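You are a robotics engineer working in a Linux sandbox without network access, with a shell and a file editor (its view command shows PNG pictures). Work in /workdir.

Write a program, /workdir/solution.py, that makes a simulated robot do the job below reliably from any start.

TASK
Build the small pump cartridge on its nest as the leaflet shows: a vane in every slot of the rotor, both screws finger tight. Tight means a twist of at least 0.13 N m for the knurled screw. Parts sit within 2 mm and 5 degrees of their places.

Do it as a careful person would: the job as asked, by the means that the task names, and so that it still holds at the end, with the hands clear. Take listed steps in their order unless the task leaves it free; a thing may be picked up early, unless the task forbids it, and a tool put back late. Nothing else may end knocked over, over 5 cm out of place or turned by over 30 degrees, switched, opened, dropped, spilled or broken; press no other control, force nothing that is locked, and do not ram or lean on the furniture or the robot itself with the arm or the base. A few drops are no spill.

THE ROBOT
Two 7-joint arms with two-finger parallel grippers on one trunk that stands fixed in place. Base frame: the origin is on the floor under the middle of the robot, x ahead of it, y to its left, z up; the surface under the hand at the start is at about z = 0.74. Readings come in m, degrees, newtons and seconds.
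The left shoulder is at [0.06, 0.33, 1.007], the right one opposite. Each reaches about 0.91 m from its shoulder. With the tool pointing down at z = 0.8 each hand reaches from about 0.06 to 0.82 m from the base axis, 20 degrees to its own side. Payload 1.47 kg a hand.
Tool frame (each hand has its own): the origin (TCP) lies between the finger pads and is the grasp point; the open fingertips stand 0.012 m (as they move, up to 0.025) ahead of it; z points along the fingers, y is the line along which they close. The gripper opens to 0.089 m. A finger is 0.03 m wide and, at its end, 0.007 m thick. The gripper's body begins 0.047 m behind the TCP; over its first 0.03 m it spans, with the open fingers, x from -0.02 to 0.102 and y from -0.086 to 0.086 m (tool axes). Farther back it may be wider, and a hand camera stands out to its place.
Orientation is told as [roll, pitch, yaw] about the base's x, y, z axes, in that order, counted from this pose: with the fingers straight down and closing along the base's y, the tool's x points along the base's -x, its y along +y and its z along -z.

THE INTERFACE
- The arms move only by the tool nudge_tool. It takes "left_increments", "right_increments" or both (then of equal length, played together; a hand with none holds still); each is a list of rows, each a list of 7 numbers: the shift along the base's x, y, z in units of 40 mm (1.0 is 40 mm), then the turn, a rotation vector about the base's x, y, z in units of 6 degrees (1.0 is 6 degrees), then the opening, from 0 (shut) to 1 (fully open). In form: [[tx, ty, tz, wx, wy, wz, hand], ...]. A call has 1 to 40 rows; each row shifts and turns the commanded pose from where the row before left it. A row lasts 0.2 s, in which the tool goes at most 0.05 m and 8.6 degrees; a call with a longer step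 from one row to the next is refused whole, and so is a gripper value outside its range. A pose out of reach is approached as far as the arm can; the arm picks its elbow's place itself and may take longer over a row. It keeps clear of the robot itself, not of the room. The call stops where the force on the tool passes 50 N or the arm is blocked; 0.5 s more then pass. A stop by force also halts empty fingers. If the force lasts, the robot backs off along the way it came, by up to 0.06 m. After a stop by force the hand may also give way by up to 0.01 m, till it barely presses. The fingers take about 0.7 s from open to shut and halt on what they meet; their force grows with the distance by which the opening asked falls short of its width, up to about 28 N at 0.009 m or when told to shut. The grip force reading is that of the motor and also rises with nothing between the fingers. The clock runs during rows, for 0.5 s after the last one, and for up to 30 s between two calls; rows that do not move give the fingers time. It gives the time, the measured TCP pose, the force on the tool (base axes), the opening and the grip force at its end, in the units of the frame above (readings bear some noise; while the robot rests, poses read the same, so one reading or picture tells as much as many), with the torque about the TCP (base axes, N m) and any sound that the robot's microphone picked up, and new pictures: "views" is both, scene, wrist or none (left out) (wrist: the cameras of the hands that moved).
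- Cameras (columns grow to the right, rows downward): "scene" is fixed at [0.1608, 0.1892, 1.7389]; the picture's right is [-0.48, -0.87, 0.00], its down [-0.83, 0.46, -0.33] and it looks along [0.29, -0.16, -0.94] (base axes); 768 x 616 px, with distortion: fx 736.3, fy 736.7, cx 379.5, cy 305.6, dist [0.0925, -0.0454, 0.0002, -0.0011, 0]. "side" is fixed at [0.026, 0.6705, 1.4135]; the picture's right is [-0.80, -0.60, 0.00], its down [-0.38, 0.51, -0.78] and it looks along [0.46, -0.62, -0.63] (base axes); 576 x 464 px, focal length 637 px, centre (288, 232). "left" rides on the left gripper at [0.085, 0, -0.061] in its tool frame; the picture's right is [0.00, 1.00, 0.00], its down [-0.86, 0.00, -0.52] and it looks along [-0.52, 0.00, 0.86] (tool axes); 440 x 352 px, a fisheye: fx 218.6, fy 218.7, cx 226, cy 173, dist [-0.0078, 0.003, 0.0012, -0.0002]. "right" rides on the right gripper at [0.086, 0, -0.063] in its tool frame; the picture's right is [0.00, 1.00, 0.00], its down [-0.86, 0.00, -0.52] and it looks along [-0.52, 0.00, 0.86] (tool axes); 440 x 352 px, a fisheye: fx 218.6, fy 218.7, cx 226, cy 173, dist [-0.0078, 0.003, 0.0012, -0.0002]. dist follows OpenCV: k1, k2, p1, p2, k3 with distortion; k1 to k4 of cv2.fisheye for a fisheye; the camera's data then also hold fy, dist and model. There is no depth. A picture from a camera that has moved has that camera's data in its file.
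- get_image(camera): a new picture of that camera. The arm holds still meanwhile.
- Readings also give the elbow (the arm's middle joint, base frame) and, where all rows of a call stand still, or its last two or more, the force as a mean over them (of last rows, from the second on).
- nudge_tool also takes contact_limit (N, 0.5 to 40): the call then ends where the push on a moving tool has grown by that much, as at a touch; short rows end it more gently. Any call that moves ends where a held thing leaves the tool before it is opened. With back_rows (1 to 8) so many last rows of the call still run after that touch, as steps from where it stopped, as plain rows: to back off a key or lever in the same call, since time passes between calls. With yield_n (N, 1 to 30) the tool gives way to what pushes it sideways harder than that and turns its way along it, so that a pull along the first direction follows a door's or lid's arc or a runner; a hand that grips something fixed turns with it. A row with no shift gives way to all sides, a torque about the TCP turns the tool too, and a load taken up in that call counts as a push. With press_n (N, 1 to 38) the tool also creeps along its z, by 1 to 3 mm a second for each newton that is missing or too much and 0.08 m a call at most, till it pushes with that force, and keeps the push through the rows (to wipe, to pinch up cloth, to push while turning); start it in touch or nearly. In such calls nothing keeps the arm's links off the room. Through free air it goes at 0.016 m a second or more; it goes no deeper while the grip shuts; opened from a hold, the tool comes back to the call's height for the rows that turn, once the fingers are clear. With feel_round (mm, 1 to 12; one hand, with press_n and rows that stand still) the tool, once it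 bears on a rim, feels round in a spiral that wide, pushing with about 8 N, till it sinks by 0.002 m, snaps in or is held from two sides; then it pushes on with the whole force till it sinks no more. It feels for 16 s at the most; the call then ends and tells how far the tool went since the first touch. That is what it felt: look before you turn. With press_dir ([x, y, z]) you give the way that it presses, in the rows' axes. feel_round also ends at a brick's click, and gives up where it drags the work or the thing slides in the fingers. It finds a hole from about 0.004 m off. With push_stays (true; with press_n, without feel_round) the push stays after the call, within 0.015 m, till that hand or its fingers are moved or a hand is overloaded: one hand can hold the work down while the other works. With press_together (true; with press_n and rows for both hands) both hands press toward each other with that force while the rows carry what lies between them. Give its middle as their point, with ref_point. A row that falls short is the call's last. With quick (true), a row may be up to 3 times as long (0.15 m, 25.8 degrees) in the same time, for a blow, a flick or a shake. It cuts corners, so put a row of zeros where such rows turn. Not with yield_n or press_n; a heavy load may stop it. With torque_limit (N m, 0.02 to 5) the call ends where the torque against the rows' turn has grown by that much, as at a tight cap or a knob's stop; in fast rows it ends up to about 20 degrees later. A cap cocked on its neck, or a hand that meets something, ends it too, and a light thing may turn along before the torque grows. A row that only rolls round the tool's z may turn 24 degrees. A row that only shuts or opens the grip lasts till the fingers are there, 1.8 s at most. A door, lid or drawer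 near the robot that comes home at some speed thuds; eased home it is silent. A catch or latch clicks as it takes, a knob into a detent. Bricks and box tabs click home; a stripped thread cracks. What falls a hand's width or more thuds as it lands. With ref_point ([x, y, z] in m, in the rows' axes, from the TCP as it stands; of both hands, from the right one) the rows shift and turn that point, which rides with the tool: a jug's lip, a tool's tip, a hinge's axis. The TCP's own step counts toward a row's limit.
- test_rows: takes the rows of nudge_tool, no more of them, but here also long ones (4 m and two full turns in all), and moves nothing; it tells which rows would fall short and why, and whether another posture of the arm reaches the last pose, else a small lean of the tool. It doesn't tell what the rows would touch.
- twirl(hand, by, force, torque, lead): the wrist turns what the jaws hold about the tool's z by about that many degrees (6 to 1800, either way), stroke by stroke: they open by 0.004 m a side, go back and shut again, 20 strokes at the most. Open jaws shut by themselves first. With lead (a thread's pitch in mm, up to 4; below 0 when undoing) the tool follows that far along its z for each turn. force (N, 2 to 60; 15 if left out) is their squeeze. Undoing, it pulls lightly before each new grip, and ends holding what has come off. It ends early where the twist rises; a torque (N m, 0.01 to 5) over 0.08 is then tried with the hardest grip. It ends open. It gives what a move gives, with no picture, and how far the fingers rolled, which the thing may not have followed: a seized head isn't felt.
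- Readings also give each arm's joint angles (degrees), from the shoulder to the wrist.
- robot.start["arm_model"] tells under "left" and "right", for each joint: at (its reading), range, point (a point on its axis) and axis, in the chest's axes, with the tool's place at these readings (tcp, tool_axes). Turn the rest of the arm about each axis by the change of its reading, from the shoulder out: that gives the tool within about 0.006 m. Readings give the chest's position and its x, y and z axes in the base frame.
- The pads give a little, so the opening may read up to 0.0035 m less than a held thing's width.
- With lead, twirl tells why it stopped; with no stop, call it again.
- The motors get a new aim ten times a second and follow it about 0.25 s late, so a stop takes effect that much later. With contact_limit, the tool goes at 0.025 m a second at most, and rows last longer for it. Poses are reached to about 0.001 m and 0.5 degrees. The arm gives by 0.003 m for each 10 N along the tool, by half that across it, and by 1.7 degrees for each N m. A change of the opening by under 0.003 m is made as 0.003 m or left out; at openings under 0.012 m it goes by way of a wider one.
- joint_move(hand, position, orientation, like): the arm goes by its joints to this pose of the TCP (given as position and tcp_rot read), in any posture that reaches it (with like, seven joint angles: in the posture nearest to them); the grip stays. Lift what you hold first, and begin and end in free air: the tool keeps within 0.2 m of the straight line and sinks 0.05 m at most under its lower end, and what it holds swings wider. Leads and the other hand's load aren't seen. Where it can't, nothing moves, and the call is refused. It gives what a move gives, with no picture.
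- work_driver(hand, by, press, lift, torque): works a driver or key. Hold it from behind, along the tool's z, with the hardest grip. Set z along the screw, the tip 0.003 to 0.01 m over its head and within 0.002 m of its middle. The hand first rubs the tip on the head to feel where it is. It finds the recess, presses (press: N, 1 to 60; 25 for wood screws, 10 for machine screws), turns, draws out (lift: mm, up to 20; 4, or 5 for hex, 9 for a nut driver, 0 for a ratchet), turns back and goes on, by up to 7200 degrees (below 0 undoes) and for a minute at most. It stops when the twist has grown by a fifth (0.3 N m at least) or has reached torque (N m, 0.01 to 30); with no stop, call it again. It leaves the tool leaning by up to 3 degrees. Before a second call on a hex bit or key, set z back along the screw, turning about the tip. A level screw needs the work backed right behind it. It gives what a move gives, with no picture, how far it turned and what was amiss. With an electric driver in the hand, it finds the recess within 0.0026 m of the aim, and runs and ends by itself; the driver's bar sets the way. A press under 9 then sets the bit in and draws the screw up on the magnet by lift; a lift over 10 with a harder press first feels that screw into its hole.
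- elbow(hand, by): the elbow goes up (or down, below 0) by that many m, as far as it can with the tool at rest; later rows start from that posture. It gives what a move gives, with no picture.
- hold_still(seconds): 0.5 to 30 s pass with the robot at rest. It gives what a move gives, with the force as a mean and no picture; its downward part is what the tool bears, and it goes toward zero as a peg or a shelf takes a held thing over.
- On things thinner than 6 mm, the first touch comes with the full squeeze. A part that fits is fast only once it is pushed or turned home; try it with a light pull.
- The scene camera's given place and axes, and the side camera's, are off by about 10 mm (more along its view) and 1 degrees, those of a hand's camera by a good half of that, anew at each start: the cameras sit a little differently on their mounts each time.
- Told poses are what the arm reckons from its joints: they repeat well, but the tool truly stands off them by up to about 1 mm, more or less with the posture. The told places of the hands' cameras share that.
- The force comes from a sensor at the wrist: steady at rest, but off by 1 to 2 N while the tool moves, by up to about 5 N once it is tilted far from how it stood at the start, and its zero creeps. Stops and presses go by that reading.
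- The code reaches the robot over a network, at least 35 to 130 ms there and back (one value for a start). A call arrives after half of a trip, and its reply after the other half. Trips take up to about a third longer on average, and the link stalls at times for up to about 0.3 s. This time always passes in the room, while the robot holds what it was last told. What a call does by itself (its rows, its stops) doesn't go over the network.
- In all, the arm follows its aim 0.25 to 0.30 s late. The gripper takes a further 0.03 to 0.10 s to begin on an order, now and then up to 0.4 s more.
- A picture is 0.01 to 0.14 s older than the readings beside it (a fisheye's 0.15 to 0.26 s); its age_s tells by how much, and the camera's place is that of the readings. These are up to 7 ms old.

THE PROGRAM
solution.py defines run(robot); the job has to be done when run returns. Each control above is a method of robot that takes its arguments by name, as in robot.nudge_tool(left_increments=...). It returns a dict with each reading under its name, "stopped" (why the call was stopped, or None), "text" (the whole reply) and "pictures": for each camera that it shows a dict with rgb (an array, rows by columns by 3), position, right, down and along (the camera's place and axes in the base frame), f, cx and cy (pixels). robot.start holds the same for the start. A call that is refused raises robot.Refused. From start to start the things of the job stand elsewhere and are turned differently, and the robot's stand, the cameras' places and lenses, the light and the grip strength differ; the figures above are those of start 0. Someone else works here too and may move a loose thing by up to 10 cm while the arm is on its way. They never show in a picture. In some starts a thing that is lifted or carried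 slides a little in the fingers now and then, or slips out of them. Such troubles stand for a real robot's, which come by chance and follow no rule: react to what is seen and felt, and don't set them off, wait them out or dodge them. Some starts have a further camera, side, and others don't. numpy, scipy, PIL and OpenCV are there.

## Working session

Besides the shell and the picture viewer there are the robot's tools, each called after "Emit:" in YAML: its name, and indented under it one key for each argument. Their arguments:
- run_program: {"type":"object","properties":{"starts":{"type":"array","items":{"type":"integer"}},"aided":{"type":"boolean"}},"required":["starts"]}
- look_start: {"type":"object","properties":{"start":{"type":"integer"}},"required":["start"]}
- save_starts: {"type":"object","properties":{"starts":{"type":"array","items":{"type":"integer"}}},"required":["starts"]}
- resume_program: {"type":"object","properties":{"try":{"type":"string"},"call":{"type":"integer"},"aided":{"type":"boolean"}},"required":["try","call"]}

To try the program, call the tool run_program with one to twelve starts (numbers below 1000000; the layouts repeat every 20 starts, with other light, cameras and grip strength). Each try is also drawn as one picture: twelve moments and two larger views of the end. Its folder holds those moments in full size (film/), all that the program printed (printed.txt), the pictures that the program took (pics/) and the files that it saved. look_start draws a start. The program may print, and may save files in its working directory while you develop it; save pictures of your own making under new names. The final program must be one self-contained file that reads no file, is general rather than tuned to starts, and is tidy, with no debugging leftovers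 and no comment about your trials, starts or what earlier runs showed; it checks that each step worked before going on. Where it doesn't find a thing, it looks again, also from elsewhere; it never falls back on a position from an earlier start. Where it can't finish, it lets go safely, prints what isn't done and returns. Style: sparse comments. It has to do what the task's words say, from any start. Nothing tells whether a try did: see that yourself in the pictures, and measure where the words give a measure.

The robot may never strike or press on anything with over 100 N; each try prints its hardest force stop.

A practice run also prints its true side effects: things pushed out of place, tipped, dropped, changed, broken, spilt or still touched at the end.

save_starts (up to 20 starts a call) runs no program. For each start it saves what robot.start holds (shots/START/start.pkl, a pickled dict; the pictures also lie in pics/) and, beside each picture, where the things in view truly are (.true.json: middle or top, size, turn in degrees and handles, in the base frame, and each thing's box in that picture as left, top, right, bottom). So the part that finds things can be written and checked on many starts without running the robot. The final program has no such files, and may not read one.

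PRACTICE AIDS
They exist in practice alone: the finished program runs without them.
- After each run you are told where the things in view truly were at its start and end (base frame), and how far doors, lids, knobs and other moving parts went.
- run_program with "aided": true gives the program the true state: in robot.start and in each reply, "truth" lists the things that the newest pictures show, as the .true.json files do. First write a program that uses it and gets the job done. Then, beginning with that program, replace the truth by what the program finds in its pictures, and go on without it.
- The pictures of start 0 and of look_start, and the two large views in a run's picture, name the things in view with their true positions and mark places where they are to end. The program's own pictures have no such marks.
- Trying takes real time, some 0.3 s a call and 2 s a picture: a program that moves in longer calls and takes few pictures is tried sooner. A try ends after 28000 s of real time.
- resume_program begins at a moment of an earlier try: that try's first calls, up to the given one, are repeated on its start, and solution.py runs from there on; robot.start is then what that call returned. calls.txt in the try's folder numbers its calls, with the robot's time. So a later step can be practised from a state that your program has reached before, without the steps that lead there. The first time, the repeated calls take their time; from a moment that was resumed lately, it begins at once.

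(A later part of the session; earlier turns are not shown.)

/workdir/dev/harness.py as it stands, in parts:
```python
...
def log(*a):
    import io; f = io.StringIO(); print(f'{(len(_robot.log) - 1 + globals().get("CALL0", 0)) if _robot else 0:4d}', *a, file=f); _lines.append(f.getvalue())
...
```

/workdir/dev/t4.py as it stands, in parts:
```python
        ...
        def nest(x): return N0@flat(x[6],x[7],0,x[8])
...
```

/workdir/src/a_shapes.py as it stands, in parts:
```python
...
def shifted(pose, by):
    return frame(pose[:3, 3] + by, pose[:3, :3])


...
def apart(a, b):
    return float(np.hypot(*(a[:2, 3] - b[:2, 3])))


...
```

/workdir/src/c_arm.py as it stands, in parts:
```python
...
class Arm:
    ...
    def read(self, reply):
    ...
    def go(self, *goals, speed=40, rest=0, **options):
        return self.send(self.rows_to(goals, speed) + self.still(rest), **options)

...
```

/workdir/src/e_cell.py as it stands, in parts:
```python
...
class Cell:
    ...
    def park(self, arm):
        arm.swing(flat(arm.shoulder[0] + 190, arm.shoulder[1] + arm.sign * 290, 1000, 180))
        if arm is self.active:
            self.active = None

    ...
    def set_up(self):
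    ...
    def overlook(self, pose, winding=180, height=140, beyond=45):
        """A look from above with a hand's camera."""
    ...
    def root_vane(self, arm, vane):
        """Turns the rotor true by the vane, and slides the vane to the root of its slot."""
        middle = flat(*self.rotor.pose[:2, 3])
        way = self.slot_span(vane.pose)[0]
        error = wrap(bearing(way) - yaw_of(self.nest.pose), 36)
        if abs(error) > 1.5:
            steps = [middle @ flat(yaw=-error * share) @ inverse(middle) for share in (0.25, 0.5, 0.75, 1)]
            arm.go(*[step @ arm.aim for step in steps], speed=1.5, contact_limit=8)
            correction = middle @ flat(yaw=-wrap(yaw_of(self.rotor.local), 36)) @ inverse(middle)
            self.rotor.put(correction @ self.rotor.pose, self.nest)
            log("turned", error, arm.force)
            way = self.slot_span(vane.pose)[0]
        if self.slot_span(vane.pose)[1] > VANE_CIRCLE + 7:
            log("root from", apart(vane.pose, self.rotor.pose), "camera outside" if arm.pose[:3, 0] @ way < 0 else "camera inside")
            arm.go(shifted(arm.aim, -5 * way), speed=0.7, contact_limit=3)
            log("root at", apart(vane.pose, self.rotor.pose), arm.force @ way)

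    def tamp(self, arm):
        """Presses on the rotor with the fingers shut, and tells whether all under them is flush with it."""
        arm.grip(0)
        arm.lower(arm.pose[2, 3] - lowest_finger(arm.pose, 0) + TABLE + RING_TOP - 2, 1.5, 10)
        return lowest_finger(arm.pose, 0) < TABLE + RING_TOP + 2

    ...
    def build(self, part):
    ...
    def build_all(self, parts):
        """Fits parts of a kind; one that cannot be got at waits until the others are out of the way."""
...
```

```bash
cd /workdir; cat src/c_arm.py; cat src/d_things.py; cat src/f_run.py
```

```text
# ---------------------------------------------------------------- the arms
# A hand's frame has its origin at the TCP, z up the fingers, y along the closing line, the camera at -x.

OPEN = 88.8
REACH, WRIST = 648.5, 247.0
HIGH = TABLE + 190
BODY = [((-106, -60), (-22, 22), (44, 70)), ((-60, 24), (-48, 48), (47, 80)), ((24, 60), (-20, 20), (79, 130))]


class Trouble(Exception):
    pass


class Lost(Trouble):
    """The part is not where it was thought to be."""


class Stuck(Trouble):
    """Nothing more can be done with the part for now."""


class Cramped(Stuck):
    """There is no room for the fingers at the part."""


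class Short(Stuck):
    """The arm cannot take up a pose; another way may do."""


def fingertip(width):
    """How far the fingertips stand below the TCP."""
    return float(np.interp(width, (0, 9, 22, 44, 66, 78, 89), (24.3, 24.8, 24.8, 23.3, 19.5, 16.2, 12.0)))


def block(x, y, z, counts=(2, 2, 2)):
    return np.array(list(itertools.product(*[np.linspace(*span, n) for span, n in zip((x, y, z), counts)])))


def hand_boxes(width, tip=None):
    tip, half = -(tip or fingertip(width)), width / 2
    return [((-x, x), (s * half, s * (half + y)), z) for s in (-1, 1)
            for x, y, z in ((15, 7, (tip, tip + 20)), (16, 13, (tip + 17, tip + 45)), (18, 43, (tip + 38, 50)))]


def hand_points(width, opening):
    """The underside and the back of a hand that shuts from an opening to a width."""
    boxes = hand_boxes(width)[::3] + hand_boxes(opening) + BODY
    points = [line((15, y, -22), (19, y, 44), 10)[:, :3]
              for y in np.linspace(-1, 1, 7 if opening < 40 else 2) * (opening / 2 + 7)]
    points += [block((-8, 8), s * (opening / 2 + np.array([7, 13])), (6 - fingertip(opening),) * 2, (5, 3, 1))
               for s in (-1, 1)]
    points += [arc(45, z, 7, span=(-90, 90))[:, :3] for z in range(80, 300, 15)]
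    for x, y, z in boxes:
        step = 3 if z[0] < 0 else 7
        points.append(block(x, y, z, [int(abs(b - a) / step) + 2 for a, b in (x, y)] + [1]))
    return np.vstack(points)


def split(pose):
    """A rotation as a lean (rotation vector) after a yaw."""
    axis = np.cross(UP, pose[:3, 2])
    lean = axis / (np.linalg.norm(axis) + 1e-12) * lean_of(pose)
    return lean, yaw_of(turn(-lean) @ pose[:3, :3])


class Arm:
    def __init__(self, robot, side):
        self.robot, self.side = robot, side
        self.sign = 1 if side == "left" else -1
        chest = 1000 * np.array(robot.start["chest position"])
        self.shoulder = chest + 1000 * np.array(robot.start["arm_model"][side]["point"][0])
        self.read(robot.start)
        self.mount = inverse(self.pose) @ View(robot.start["pictures"][side]).told
        self.opening = min(self.width, OPEN)
        self.aim, self.readings, self.barred = self.pose, 1, []
        self.load, self.grasped, self.gape, self.nest = None, 0.0, OPEN, None

    def read(self, reply):
        def value(name):
            return np.array(reply[f"{self.side}_{name}"], float)
        rotation = Rotation.from_euler("xyz", value("tcp_rot"), degrees=True)
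        self.pose = frame(1000 * value("position"), rotation.as_matrix())
        self.force, self.torque = value("wrist_force"), value("wrist_torque")
        self.width, self.joints = 1000 * float(value("gripper_width")), value("joint angles")
        self.reply = reply
        return reply

    def heading(self, pose):
        return bearing(pose[:3, 3] - self.shoulder)

    def winding(self, pose):
        """The turn of the last joint from its stop, 0 to 360."""
        return (self.sign * (split(pose)[1] - self.heading(pose))) % 360

    def slack(self, pose):
        """How much farther the arm could stretch at this pose."""
        offset = apply(pose, UP * WRIST) - self.shoulder
        along = offset @ pose[:3, 2]
        return REACH - math.hypot(along, np.linalg.norm(offset - along * pose[:3, 2]) - 76)

    def reaches(self, pose, slack=12):
        outward = pose[:3, 2] @ polar(1, self.heading(pose))
        from_other_arm = np.hypot(*(apply(pose, UP * WRIST) - self.shoulder * (1, -1, 1))[:2])
        return (self.slack(pose) > slack and 20 < self.winding(pose) < 335 and abs(outward) < 0.5
                and from_other_arm > 250 and not any(alike(pose, barred, 70, 20) for barred in self.barred))

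    def rows_to(self, goals, speed, spin=8.2):
        rows, pose = [], self.aim
        wound = self.joints[6] + 180 + wrap(self.winding(pose) - self.joints[6] - 180)
        for goal in goals:
            (lean, yaw), (goal_lean, goal_yaw) = split(pose), split(goal)
            swing = self.sign * (self.winding(goal) - wound) + self.heading(goal) - self.heading(pose)
            if abs(wrap(goal_yaw - yaw)) < 10 and abs(swing) > 180 and abs(wrap(wound)) < 15:
                swing = wrap(goal_yaw - yaw)
            wound += self.sign * (swing - self.heading(goal) + self.heading(pose))
            shift = goal[:3, 3] - pose[:3, 3]
            length = max(np.linalg.norm(shift) / speed, math.hypot(swing, np.linalg.norm(goal_lean - lean)) / spin)
            sizes = np.ones(max(1, math.ceil(length)))
            if length > 1:
                sizes = np.r_[0.5, np.ones(math.ceil(length) - 1), 0.5]
            start, previous = pose[:3, 3], pose
            for part in np.cumsum(sizes) / sizes.sum():
                rotation = turn(lean + part * (goal_lean - lean)) @ turn((0, 0, yaw + part * swing))
                pose = frame(start + part * shift, rotation)
                spun = Rotation.from_matrix(pose[:3, :3] @ previous[:3, :3].T).as_rotvec(degrees=True)
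                rows.append([*(pose[:3, 3] - previous[:3, 3]) / 40, *spun / 6, self.opening / OPEN])
                previous = pose
        return rows

    def still(self, count):
        return [[0, 0, 0, 0, 0, 0, self.opening / OPEN]] * count

    def send(self, rows, **options):
        """Plays rows and keeps track of the commanded pose, round which the joints' steps scatter the true one."""
        for first in range(0, len(rows), 40):
            part = np.array(rows[first:first + 40], float)
            self.read(self.robot.nudge_tool(**{f"{self.side}_increments": part.tolist()}, **options))
            stopped, path = self.reply["stopped"], [self.aim]
            for row in np.repeat(part / 10, 10, axis=0):
                path.append(frame(path[-1][:3, 3] + 40 * row[:3], turn(6 * row[3:6]) @ path[-1][:3, :3]))
            self.aim = min(path, key=lambda pose: sum(self.miss(pose))) if stopped else path[-1]
            distance, angle = self.miss(self.aim)
            if distance > 2.5 and "contact_limit" not in options or angle > 1.5 or "press_n" in options \
                    or "measured" in (stopped or ""):
                self.aim, self.readings = self.pose, 1
            elif np.abs(part[:, :6]).sum() > 0.05 and not options:
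                self.readings = min(self.readings + 1, 5)
                self.aim = self.aim @ twist(untwist(inverse(self.aim) @ self.pose) / self.readings)
            if self.load and ("left the tool" in (stopped or "") or self.width < 0.6 * self.grasped):
                raise Lost(f"the {self.load.name} slipped out of the fingers")
            if stopped:
                return stopped

    def go(self, *goals, speed=40, rest=0, **options):
        return self.send(self.rows_to(goals, speed) + self.still(rest), **options)

    def twisted(self):
        return abs(self.joints[0] + self.sign * self.heading(self.pose)) > 50

    def swing(self, goal):
        """Goes high over a goal by the joints, and arrives with the elbow up."""
        if self.aim[2, 3] < HIGH - 5:
            self.rise(HIGH - self.aim[2, 3], 25 if self.load else 40)
        goal = shifted(goal, UP * max(0, HIGH - goal[2, 3]))
        while self.slack(goal) < 10:
            goal = shifted(goal, -polar(5, self.heading(goal)))
        like = [-self.sign * self.heading(goal), 0, 0, 100, 0, 20, self.winding(goal) - 180]
        angles = Rotation.from_matrix(goal[:3, :3]).as_euler("xyz", degrees=True)
        try:
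            self.read(self.robot.joint_move(hand=self.side, position=(goal[:3, 3] / 1000).tolist(),
                                            orientation=angles.tolist(), like=like))
            self.aim, self.readings = self.pose, 1
            log("swing", self.side, self.joints.round(), self.miss(goal)[0].round(1))
        except self.robot.Refused as refusal:
            log("STOP refused", refusal)
            self.go(goal)

    def miss(self, goal):
        return difference(self.pose, goal)

    def settle(self, goal, tolerance=0.35):
        """Tries aims close to the goal until the hand stands over it."""
        nudge = np.zeros(3)
        for attempt in range(6):
            error = (goal[:3, 3] - self.pose[:3, 3]) * (1, 1, 0)
            if np.linalg.norm(error) < tolerance + 0.04 * attempt:
                break
            nudge = 0.6 * (nudge + error)
            self.go(shifted(goal, nudge + UP * 0.4 * (attempt % 3)), speed=10, rest=1)

    def rise(self, by, speed=8, rest=1):
        self.go(shifted(self.aim, UP * by), speed=speed, rest=rest)

    def push(self, goal, speed=2, limit=6):
        """Goes down to a goal, giving way sideways, until it is there or gets no farther."""
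        rest, stalls = self.force, 0
        while stalls < 2:
            height = self.pose[2, 3]
            touched = self.go(goal, speed=speed, contact_limit=limit)
            if self.pose[2, 3] - goal[2, 3] < 2.5:
                return not touched
            log("   push", (self.pose[:3, 3] - goal[:3, 3]), self.force - rest, self.torque)
            goal = shifted(goal, 0.12 * (self.force - rest) * (1, 1, 0))
            stalls = stalls + 1 if height - self.pose[2, 3] < 0.6 else 0
        return False

    def lower(self, height, speed=2, limit=6):
        return self.push(shifted(self.aim, UP * (height - self.aim[2, 3])), speed, limit)

    def feel(self, width):
        self.send(self.still(3), press_n=8, feel_round=width, press_dir=[0, 0, -1])

    def grip(self, opening, rest=1):
        self.opening = float(np.clip(opening, 0, OPEN))
        self.send(self.still(1 + rest))

    def twirl(self, by, torque):
        self.read(self.robot.twirl(hand=self.side, by=by, force=15, torque=torque, lead=math.copysign(1.0, by)))
        self.aim, self.readings, self.opening = self.pose, 1, self.width
        return self.reply["stopped"]

    def look(self):
        view = View(self.robot.get_image(camera=self.side)["pictures"][self.side], self.pose @ self.mount)
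        view.arm, view.hand = self, self.pose
        for box in hand_boxes(self.width):
            view.mask(apply(self.pose, block(*box)), 1)
        view.mask(apply(self.pose, block((-40, 40), (-50, 50), (46, 55), (2, 5, 2))))
        return view


# ---------------------------------------------------------------- the things on the bench

def disc(radius, top, x=0, y=0):
    return x, y, 0, 0, radius, top


def slab(half_x, half_y, top, radius=0):
    return 0, 0, half_x - radius, half_y - radius, radius, top


class Kind:
    """bodies are upright rounded boxes. A part is gripped across width, at one of the closing directions and
    offsets along the pads, with the fingertips at height tip. When it has fallen, it is known by its outline."""

    def __init__(self, name, shape, bodies, width=0, opening=0, tip=0, closings=(), offsets=(0,), outline=None, boss=0):
        self.name, self.shape, self.bodies, self.outline = name, shape, bodies, outline or shape
        self.width, self.opening, self.tip, self.closings, self.offsets = width, opening, tip, closings, offsets
        self.height = max(body[5] for body in bodies)
        underside = shape.points * (1, 1, 0) + UP * boss * (np.hypot(*shape.points[:, :2].T)[:, None] > 23)
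        self.hull = np.vstack([shape.points, underside] if outline is None else [outline.points] + [
            arc(radius + 0.3, z, int(2.5 * radius))[:, :3] for _, _, radius, foot, top in outline.flanks
            for z in np.linspace(foot, top, int((top - foot) / 4) + 1)])


ANY = range(0, 180, 10)
BOLTS = [disc(6, 13, x, y) for x in (-58, 58) for y in (-38, 38)]
KINDS = {kind.name: kind for kind in (
    Kind("nest", NEST, [slab(70, 50, 8, 7), disc(43.7, 27.5), disc(7.5, 63.4), *BOLTS]),
    Kind("vane tray", VANE_TRAY, [slab(38, 88, 12.8)]),
    Kind("pin tray", PIN_TRAY, [slab(78, 25, 22.6)]),
    Kind("plate", PLATE, [disc(RIM, 21.1)], 83, OPEN, 11.5, range(30, 151, 10), boss=9),
    Kind("dowel", DOWEL, [disc(3, 53)], 6, 18, 26, ANY, outline=LOOSE_DOWEL),
    Kind("ring", RING, [disc(RIM, 24)], 83, OPEN, 3, ANY),
    Kind("rotor", ROTOR, [disc(26.5, 24)], 53, 65, 11, range(0, 180, 36)),
    Kind("vane", VANE, [slab(5.5, 2, 24)], 4, 14, 10.5, (90,), (-9.5, 0, 9.5), LOOSE_VANE),
    Kind("cover", COVER, [disc(RIM, 12.1), disc(18.9, 26.1)], 37.8, 50, 14.1, ANY),
    Kind("screw", SCREW, [disc(9.3, 70.7)], 18.5, 30, 54, ANY, outline=LOOSE_SCREW))}
PLATE_TOP, RING_TOP, SCREW_TOP = 40.0, 64.0, 106.3
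TIGHT = 0.2

# How a fallen part may lie, as (lean of its axis, spin about it): level on something, or propped against it.
RESTS = {"vane": ([(0, 0), (90, 0), (90, 90)], [(70, 0), (45, 0), (20, 0), (70, 90), (90, 30), (90, 60)]),
         "dowel": ([(0, 0), (90, 0)], [(75, 0), (55, 0)]),
         "screw": ([(83.2, 0)], [(65, 0), (100, 0), (115, 0)])}
DISC_RESTS = ([(0, 0)], [(12, 0), (25, 0), (40, 0), (55, 0)])
HELD, FREE = (3, 3, 0.02, 0.02, 0.02, 8), (4, 4, 4, 12, 12, 12)
VANE_CIRCLE, SLOT_ROOT, RING_BORE = 21.3, 15.25, (30.8, 27.7)


class Thing:
    def __init__(self, name, local=np.eye(4), parent=None):
        self.kind, self.name, self.local, self.parent = KINDS[name], name, local, parent
        self.lost, self.misses, self.sighted, self.guesses = False, [], [], 0

    @property
    def pose(self):
        return self.local if self.parent is None else self.parent.pose @ self.local

    @property
    def hull(self):
        return apply(self.pose, self.kind.hull)

    def put(self, pose, parent=None):
        self.local, self.parent = pose if parent is None else inverse(parent.pose) @ pose, parent

    def posts(self):
        pose = self.pose
        if lean_of(pose) > 8:
            hull = self.hull
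            centre, sides, yaw = cv2.minAreaRect(hull[:, :2].astype(np.float32))
            return [(*centre, math.radians(yaw), sides[0] / 2, sides[1] / 2, 0, hull[:, 2].max())]
        return [(*apply(pose, (x, y, 0))[:2], math.radians(yaw_of(pose)), *sizes, pose[2, 3] + top)
                for x, y, *sizes, top in self.kind.bodies]


class Seat:
    """A place for a part, in the frame of its host. The part meets the host at entry over that place,
    and the fingertips have to stay above floor."""

    def __init__(self, host, local, entry, floor=TABLE):
        self.host, self.local, self.entry, self.floor = host, local, entry, floor

    @property
    def pose(self):
        return self.local if self.host is None else self.host.pose @ self.local


def gaps(points, posts):
    """For every point and post: how far the point is beside the post, and how far above it."""
    dx, dy = (points[:, None, i] - posts[:, i] for i in (0, 1))
    c, s = np.cos(posts[:, 2]), np.sin(posts[:, 2])
    u, v = np.abs(c * dx + s * dy) - posts[:, 3], np.abs(c * dy - s * dx) - posts[:, 4]
    inside = np.minimum(np.maximum(u, v), 0)
    return np.hypot(np.maximum(u, 0), np.maximum(v, 0)) + inside - posts[:, 5], points[:, None, 2] - posts[:, 6]


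def ground(points, posts, margin=0.0):
    """The height of what is under points."""
    return np.where(gaps(points, posts)[0] < margin, posts[:, 6], TABLE).max(1)


def free_by(points, posts):
    return np.minimum(np.maximum(*gaps(points, posts)).min(1), points[:, 2] - TABLE)


def can_rest(points, posts):
    """Whether a solid with these points lies on the bench or on posts, neither in them nor about to fall."""
    gap = free_by(points, posts)
    middle, contacts = points.mean(0), points[gap < 2.5, :2].astype(np.float32)
    return (gap.min() > -2.5 and np.maximum(*gaps(middle[None], posts)).min() > 1 and len(contacts) > 2
            and cv2.pointPolygonTest(cv2.convexHull(contacts), tuple(middle[:2]), True) > -1.5)


def clearance(points, posts):
    """The least gap; heights count threefold, since they are better known."""
    low = points[points[:, 2] < posts[:, 6].max() + 7]
    beside, above = gaps(low, posts[posts[:, 6] > points[:, 2].min() - 5])
    return min(np.maximum(beside, 3 * above).min(initial=20), 3 * (points[:, 2].min() - TABLE))


def lowest_finger(hand, width):
    return apply(hand, [(x, 0, -fingertip(width)) for x in (-15, 15)])[:, 2].min()


def resting(kind, rotation, x, y, level):
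    hull = kind.hull @ rotation.T
    return frame((*((x, y) - (rotation @ kind.outline.middle)[:2]), level - hull[:, 2].min()), rotation)


def end_for_end(part):
    """The poses that describe a part equally well."""
    middle = frame(part.kind.outline.middle)
    return [part.pose @ middle @ twist((0, 0, 0, roll, 0, 0)) @ inverse(middle)
            for roll in ((0,) if part.name == "screw" else (0, 180))]


# ---------------------------------------------------------------- grasps

# The part's pose, the hand's pose in that frame, the width held, the opening on the way, and a cost.
Grasp = collections.namedtuple("Grasp", "part hand width opening cost")


def pads(x, y, z, closing, tilt, width):
    """The hand whose fingertips have their middle at a point."""
    return flat(x, y, z, closing - 90) @ frame(rotation=turn((0, tilt, 0))) @ flat(z=fingertip(width))


def upright_grasps(part):
    kind = part.kind
    for tilt, closing, half, offset, lift in itertools.product(
            (0, 6, -6, 12, -12, 18, -18, 25, -25), kind.closings, (0, 180), kind.offsets,
            (0, 3.5) if part.name == "vane" else (0,)):
        height = kind.tip + lift + 8 * math.sin(math.radians(abs(tilt)))
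        hand = pads(*polar(offset, closing + half - 90)[:2], height, closing + half, tilt, kind.width)
        yield Grasp(part.pose, hand, kind.width, kind.opening, abs(tilt) + 0.2 * abs(offset) + 5 * lift)


def low_hand(corner, axis, width):
    """The hand that lies far over towards an axis, camera up, with the low corner of its fingertips at a point."""
    side = polar(1, bearing(axis) + 90)
    return (frame(corner, np.column_stack([axis, side, np.cross(axis, side)]) @ turn((0, 63, 0)))
            @ frame((-15, 0, fingertip(width))))


def upending_grasps(part):
    """For a part that lies down: low and by one end, so that a quarter turn of the hand stands it up."""
    kind = part.kind
    for pose in end_for_end(part):
        if part.name == "vane" and np.abs(pose[2, :2]).max() < 0.99:
            continue
        width = 11 if part.name == "vane" and abs(pose[2, 1]) > 0.5 else kind.width
        corner = apply(pose, UP * (kind.height - (6.5 if part.name == "vane" else 12)))
        corner[2] = max(part.hull[:, 2].min() + 0.6, corner[2] - 5)
        yield Grasp(pose, inverse(pose) @ low_hand(corner, pose[:3, 2], width), width, width + 10, 0)


def lifting_grasps(part):
    """For a small part however it lies: from above, by whatever bit of it the fingers can get at."""
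    kind, pose = part.kind, part.pose
    if part.name == "vane":
        core, spans = part.hull, [(bearing(axis), width) for axis, width in zip(pose[:3, :3].T, (11, 4, 24))
                                  if abs(axis[2]) < 0.45]
    else:
        core = apply(pose, line(UP * (54 if part.name == "screw" else 1), UP * (kind.height - 1), 30)[:, :3])
        spans = [(bearing(pose[:3, 2]) + 90, kind.width)]
    for (closing, width), half, tilt, offset, lift in itertools.product(
            spans, (0, 180), (0, 4, -4, 12, -12, 25, -25), range(-36, 37, 4), (1, 4, 7, 11, 16, 22)):
        hand = pads(*core.mean(0) + polar(offset, closing + 90), closing + half, tilt, width)
        hand = shifted(hand, UP * (part.hull[:, 2].min() + lift - lowest_finger(hand, width)))
        x, _, z = apply(inverse(hand), core).T
        held = (np.abs(x) < 14.5) & (z > -fingertip(width))
        bite = min(np.ptp(x[held]), 12) * min(z[held].max() + fingertip(width), 5) if held.any() else 0
        if bite > 11:
            yield Grasp(pose, inverse(pose) @ hand, width, width + 10, 300 / bite + 0.3 * abs(tilt) + 0.1 * abs(offset))


# ---------------------------------------------------------------- the job

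def let_go(cell):
    """Sets down what is still held, and takes the hands away."""
    arm = cell.active
    if arm and arm.load:
        part = arm.load
        arm.load = None
        _, place = next(cell.spots(part, arm), (None, None))
        if place is not None:
            cell.travel(arm, shifted(arm.aim, place + UP * 40 - part.pose[:3, 3]))
        arm.lower(arm.aim[2, 3] + TABLE - 3 - part.hull[:, 2].min(), 3, 4)
        arm.grip(arm.gape, 4)
    if arm:
        cell.park(arm)


def run(robot):
    cell = Cell(robot)
    steps = [("find the parts", cell.set_up),
             ("fit the port plate", lambda: cell.build(cell.plate)),
             ("fit the dowels", lambda: cell.build_all(cell.dowels)),
             ("fit the ring", lambda: cell.build(cell.ring)),
             ("fit the rotor", lambda: cell.build(cell.rotor)),
             ("fit the vanes", lambda: cell.build_all(cell.vanes)),
             ("fit the cover", lambda: cell.build(cell.cover)),
             ("put in the screws", lambda: cell.build_all(cell.screws)),
             ("tighten the screws", lambda: [cell.tighten(screw) for screw in cell.screws + cell.screws[:1]])]
    try:
        while steps:
            steps[0][1]()
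            steps.pop(0)
        print("The cartridge is built and both screws are tight.")
    except Exception as trouble:
        log("TROUBLE stopped", trouble, "" if isinstance(trouble, Trouble) else _tb.format_exc())
        print(f"Stopped: {trouble}. Not done: {', '.join(name for name, _ in steps)}.")
    try:
        let_go(cell)
    except Exception as trouble:
        print(f"The hands may not be clear: {trouble}.")
```

```bash
cd /workdir; cat dev/full.py; echo ------; cat dev/r7.py; echo ------; cat dev/vr2.py; echo -----; cat dev/build.sh; ls runs/034_start64
```

```text
MAXCALLS = 1500
------

MAXCALLS = 400
def run(robot):
    c = resumed(robot)
    c.build_all(c.vanes)
    for w in (135, 225): c.overlook(c.nest.pose, w, 125, 10)
    c.park(c.active)
------
from logs import *
out=[]
runs=[r for r in sorted(glob.glob('/workdir/runs/0*_start*')) if glob.glob(r+'/log.pkl')]
if len(sys.argv)>1: runs=[r for r in runs if r.split('/')[-1][:3] in sys.argv[1:]]
for run in runs:
    name=run.split('/')[-1]
    try: L=load(name)
    except Exception: continue
    if not L[0][2].get('truth'): continue
    centre=None
    for i in range(2,len(L)-2):
        t=L[i][2].get('truth') or []
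        rot=[x for x in t if 'rotor' in x['name'] and abs(x['centre'][2]-0.792)<0.001]
        if rot: centre=np.round(np.array(rot[0]['centre'][:2])*1000/50)*50
        n,kw,r=L[i]
        if n!='nudge_tool' or centre is None: continue
        side='left' if 'left_increments' in kw else 'right'
        rows=np.array(kw[side+'_increments']); p=L[i-1][2]
        if np.abs(rows[:,:6]).sum()>0 or not 0.1<rows[-1,6]<0.2 or p.get(side+'_gripper_width',1)>0.006: continue
        held=[x for x in p.get('truth') or [] if 'vane' in x['name'] and 0.797<x['centre'][2]<0.812 and np.hypot(*(np.array(x['centre'][:2])*1000-centre))<27]
        if not held: continue
        v=np.array(held[0]['centre'][:2])*1000-centre
        after=[np.array(x['centre'][:2])*1000-centre for x in L[i+2][2].get('truth') or [] if 'vane' in x['name'] and abs(x['centre'][2]-0.792)<0.0015]
        after=[a for a in after if abs(wrap(bearing(a)-bearing(v)))<15 and np.hypot(*a)<27]
        if not after: continue
        way=polar(1,bearing(v)); hand=pose_of(p,side); pk=L[i-1][1]; prow=np.array(pk.get(side+'_increments',[[0]*7]))[:,:3].sum(0)*40
        out.append(dict(run=name,i=i,dir=round(bearing(v))%180,r0=np.hypot(*v),r1=np.hypot(*after[0]),tilt=held[0]['tilt'],z=held[0]['centre'][2]*1000-792,
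             f=np.array(p[side+'_wrist_force'])@way,ft=np.array(p[side+'_wrist_force'])@polar(1,bearing(v)+90),root=prow@way<-3,off=(hand[:2,3]-centre)@way[:2]-np.hypot(*v),camout=hand[:3,0]@way<0,lean=lean_of(hand),stop=bool(p['stopped'])))
pickle.dump(out,open('vr2.pkl','wb'))
print(len(out))
wide=[o for o in out if 5<o['dir']<70]
for root in (False,True):
    s=[o for o in wide if o['root']==root]; d=np.array([o['r1']-o['r0'] for o in s])
    if len(s): print('root',root,len(s),'r0',np.percentile([o['r0'] for o in s],[5,50,95]),'r1',np.histogram([o['r1'] for o in s],np.arange(19.5,26.6,1))[0],'d',np.histogram(d,np.arange(-3.5,4.6,1))[0])
for o in wide:
    if o['r1']>23.2 or o['tilt']>1: print({k:(round(float(v),1) if not isinstance(v,str) else v) for k,v in o.items()})
-----
#!/bin/bash
# usage: build.sh testfile [run call]   (dev build with logging; with run and call, embeds that state for resume_program)
cd /workdir; cat src/[a-y]_*.py $1 dev/harness.py > solution.py
if [ -n "$2" ]; then python3 - "$2" "$3" >> solution.py <<'P'
import sys,pickle,zlib,base64
s=pickle.load(open(f'/workdir/runs/{sys.argv[1]}/states.pkl','rb')); c=int(sys.argv[2])
import re,numpy as np
l=next(l for l in open(f'/workdir/runs/{sys.argv[1]}/log.txt') if "('nest'," in l or '# AREA' in l)
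a=np.sort(np.array([[float(u),float(v)] for u,v in re.findall(r'\[(-?[\d.]+), (-?[\d.]+)\]',l)]),0)[[0,-1]]; print('AREA = np.array(',a.tolist(),'); log("# AREA", AREA.tolist())')
print('CALL0 =',c); print('STATE =',base64.b64encode(zlib.compress(s[c])))
P
fi
python3 -c "import ast;ast.parse(open('/workdir/solution.py').read())"
calls.txt
film
film.png
pics
printed.txt
solution.py
```

```bash
cd /workdir; python3 - <<'P'
p='src/e_cell.py'; s=open(p).read()
old='''            log("root at", apart(vane.pose, self.rotor.pose), arm.force @ way)
'''
new='''            log("root at", apart(vane.pose, self.rotor.pose), arm.force @ way)
            root = arm.pose
            for _ in range(4):
                if (arm.pose - root)[:3, 3] @ way < 0.5:
                    arm.go(shifted(arm.aim, 0.6 * way), speed=1, rest=1)
                    log("root off", (arm.pose - root)[:3, 3] @ way, arm.force @ way)
'''
assert old in s
s=s.replace(old,new)
s=s.replace('''"""Turns the rotor true by the vane, and slides the vane to the root of its slot."""''','''"""Turns the rotor true by the vane, and slides the vane to just short of the root of its slot."""''')
open(p,'w').write(s)
P
cat > dev/v1.py <<'P'

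MAXCALLS = 1100
def run(robot):
    c = Cell(robot)
    c.set_up(); c.build(c.plate); c.build_all(c.dowels); c.build(c.ring); c.build(c.rotor); c.build_all(c.vanes)
    for w in (135, 225): c.overlook(c.nest.pose, w, 125, 10)
    c.park(c.active)
P
cat dev/harness.py | head -80; bash dev/build.sh dev/v1.py
```

```text
# ==== dev harness
import pickle as _pk, traceback as _tb, time as _tm, base64 as _b64, zlib as _zl
class _Log:
    def __init__(s, r):
        s._r = r; s.start = r.start; s.Refused = r.Refused; s.log = [('start', {}, s._pack(r.start))]; s.last = r.start; s.states = {}
    def _pack(s, rep):
        out = dict(rep)
        out['pictures'] = {c: {**p, 'rgb': cv2.imencode('.png', np.asarray(p['rgb']))[1].tobytes()} for c, p in (rep.get('pictures') or {}).items()}
        return out
    def __getattr__(s, name):
        f = getattr(s._r, name)
        def call(**kw):
            if len(s.log) > globals().get('MAXCALLS', 1500): raise RuntimeError('dev cap on calls')
            rep = f(**kw)
            s.last = rep
            s.log.append((name, kw, s._pack(rep)))
            if rep.get('stopped') and 'as was asked' not in rep['stopped'] and 'sank' not in rep['stopped']: log('   STOP', rep['stopped'])
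            return rep
        return call
def told_truth(r, pose):
    ts = [t for t in (r.last.get('truth') or []) if np.hypot(*(1000 * np.array(t['centre'][:2]) - pose[:2, 3])) < 8]
    return [(t['name'].split()[-1], t['centre'], t['yaw'], t['tilt']) for t in ts]
class _P(_pk.Pickler):
    def persistent_id(s, o):
        if isinstance(o, _Log): return 'robot'
        if isinstance(o, Kind): return 'kind:' + o.name
        if isinstance(o, type) and o.__name__ in ('Cell', 'Arm', 'Thing', 'Seat'): return 'class:' + o.__name__
        if isinstance(o, dict) and 'text' in o: return 'reply'
    def reducer_override(s, o):
        if type(o).__name__ in ('Cell', 'Arm', 'Thing', 'Seat'): return object.__new__, (type(o),), o.__dict__
        return NotImplemented
def snapshot(cell):
    import io; f = io.BytesIO(); _P(f).dump(cell); return f.getvalue()
def restore(robot, blob):
    import io
    class U(_pk.Unpickler):
        def persistent_load(s, i):
            return robot if i == 'robot' else robot.start if i == 'reply' else KINDS[i[5:]] if i.startswith('kind:') else globals()[i[6:]]
    return U(io.BytesIO(blob)).load()
def resumed(robot):
    c = restore(robot, _zl.decompress(_b64.b64decode(STATE)))
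    for t in c.things: t.__dict__.setdefault('lost', False); t.__dict__.setdefault('misses', []); t.__dict__.setdefault('sighted', [])
    for a in c.arms: a.__dict__.setdefault('gape', 14); a.__dict__.setdefault('joints', np.array(robot.start.get(a.side + '_joint angles', [0] * 7), float))
    if not hasattr(c, 'area'): c.area = AREA
    return c
_lines = []; _robot = None
def log(*a):
    import io; f = io.StringIO(); print(f'{(len(_robot.log) - 1 + globals().get("CALL0", 0)) if _robot else 0:4d}', *a, file=f); _lines.append(f.getvalue())
def _checkpoint(name):
    f = getattr(Cell, name)
    def g(self, *a, **k):
        _robot.states[len(_robot.log) - 1 + globals().get("CALL0", 0)] = snapshot(self); log('#', name, *[getattr(x, 'name', '') for x in a], 't', _robot.last.get('time'))
        return f(self, *a, **k)
    setattr(Cell, name, g)
for _n in ('advance', 'hunt', 'tighten'):
    if hasattr(Cell, _n): _checkpoint(_n)
_run = run
def run(robot):
    global _robot
    r = _robot = _Log(robot); t0 = _tm.time(); np.set_printoptions(suppress=True, linewidth=200, precision=2)
    try: _run(r)
    except Exception: log(_tb.format_exc()); print(_tb.format_exc()[-600:])
    finally:
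        _pk.dump(r.log, open('log.pkl', 'wb')); _pk.dump(r.states, open('states.pkl', 'wb')); open('log.txt', 'w').write(''.join(_lines))
        print(''.join(l[:110].rstrip() + '\n' for l in _lines if 'TROUBLE' in l or 'STOP' in l and 'twist' not in l)[-700:], 'real', round(_tm.time() - t0), 'cpu', round(_tm.process_time()))
```

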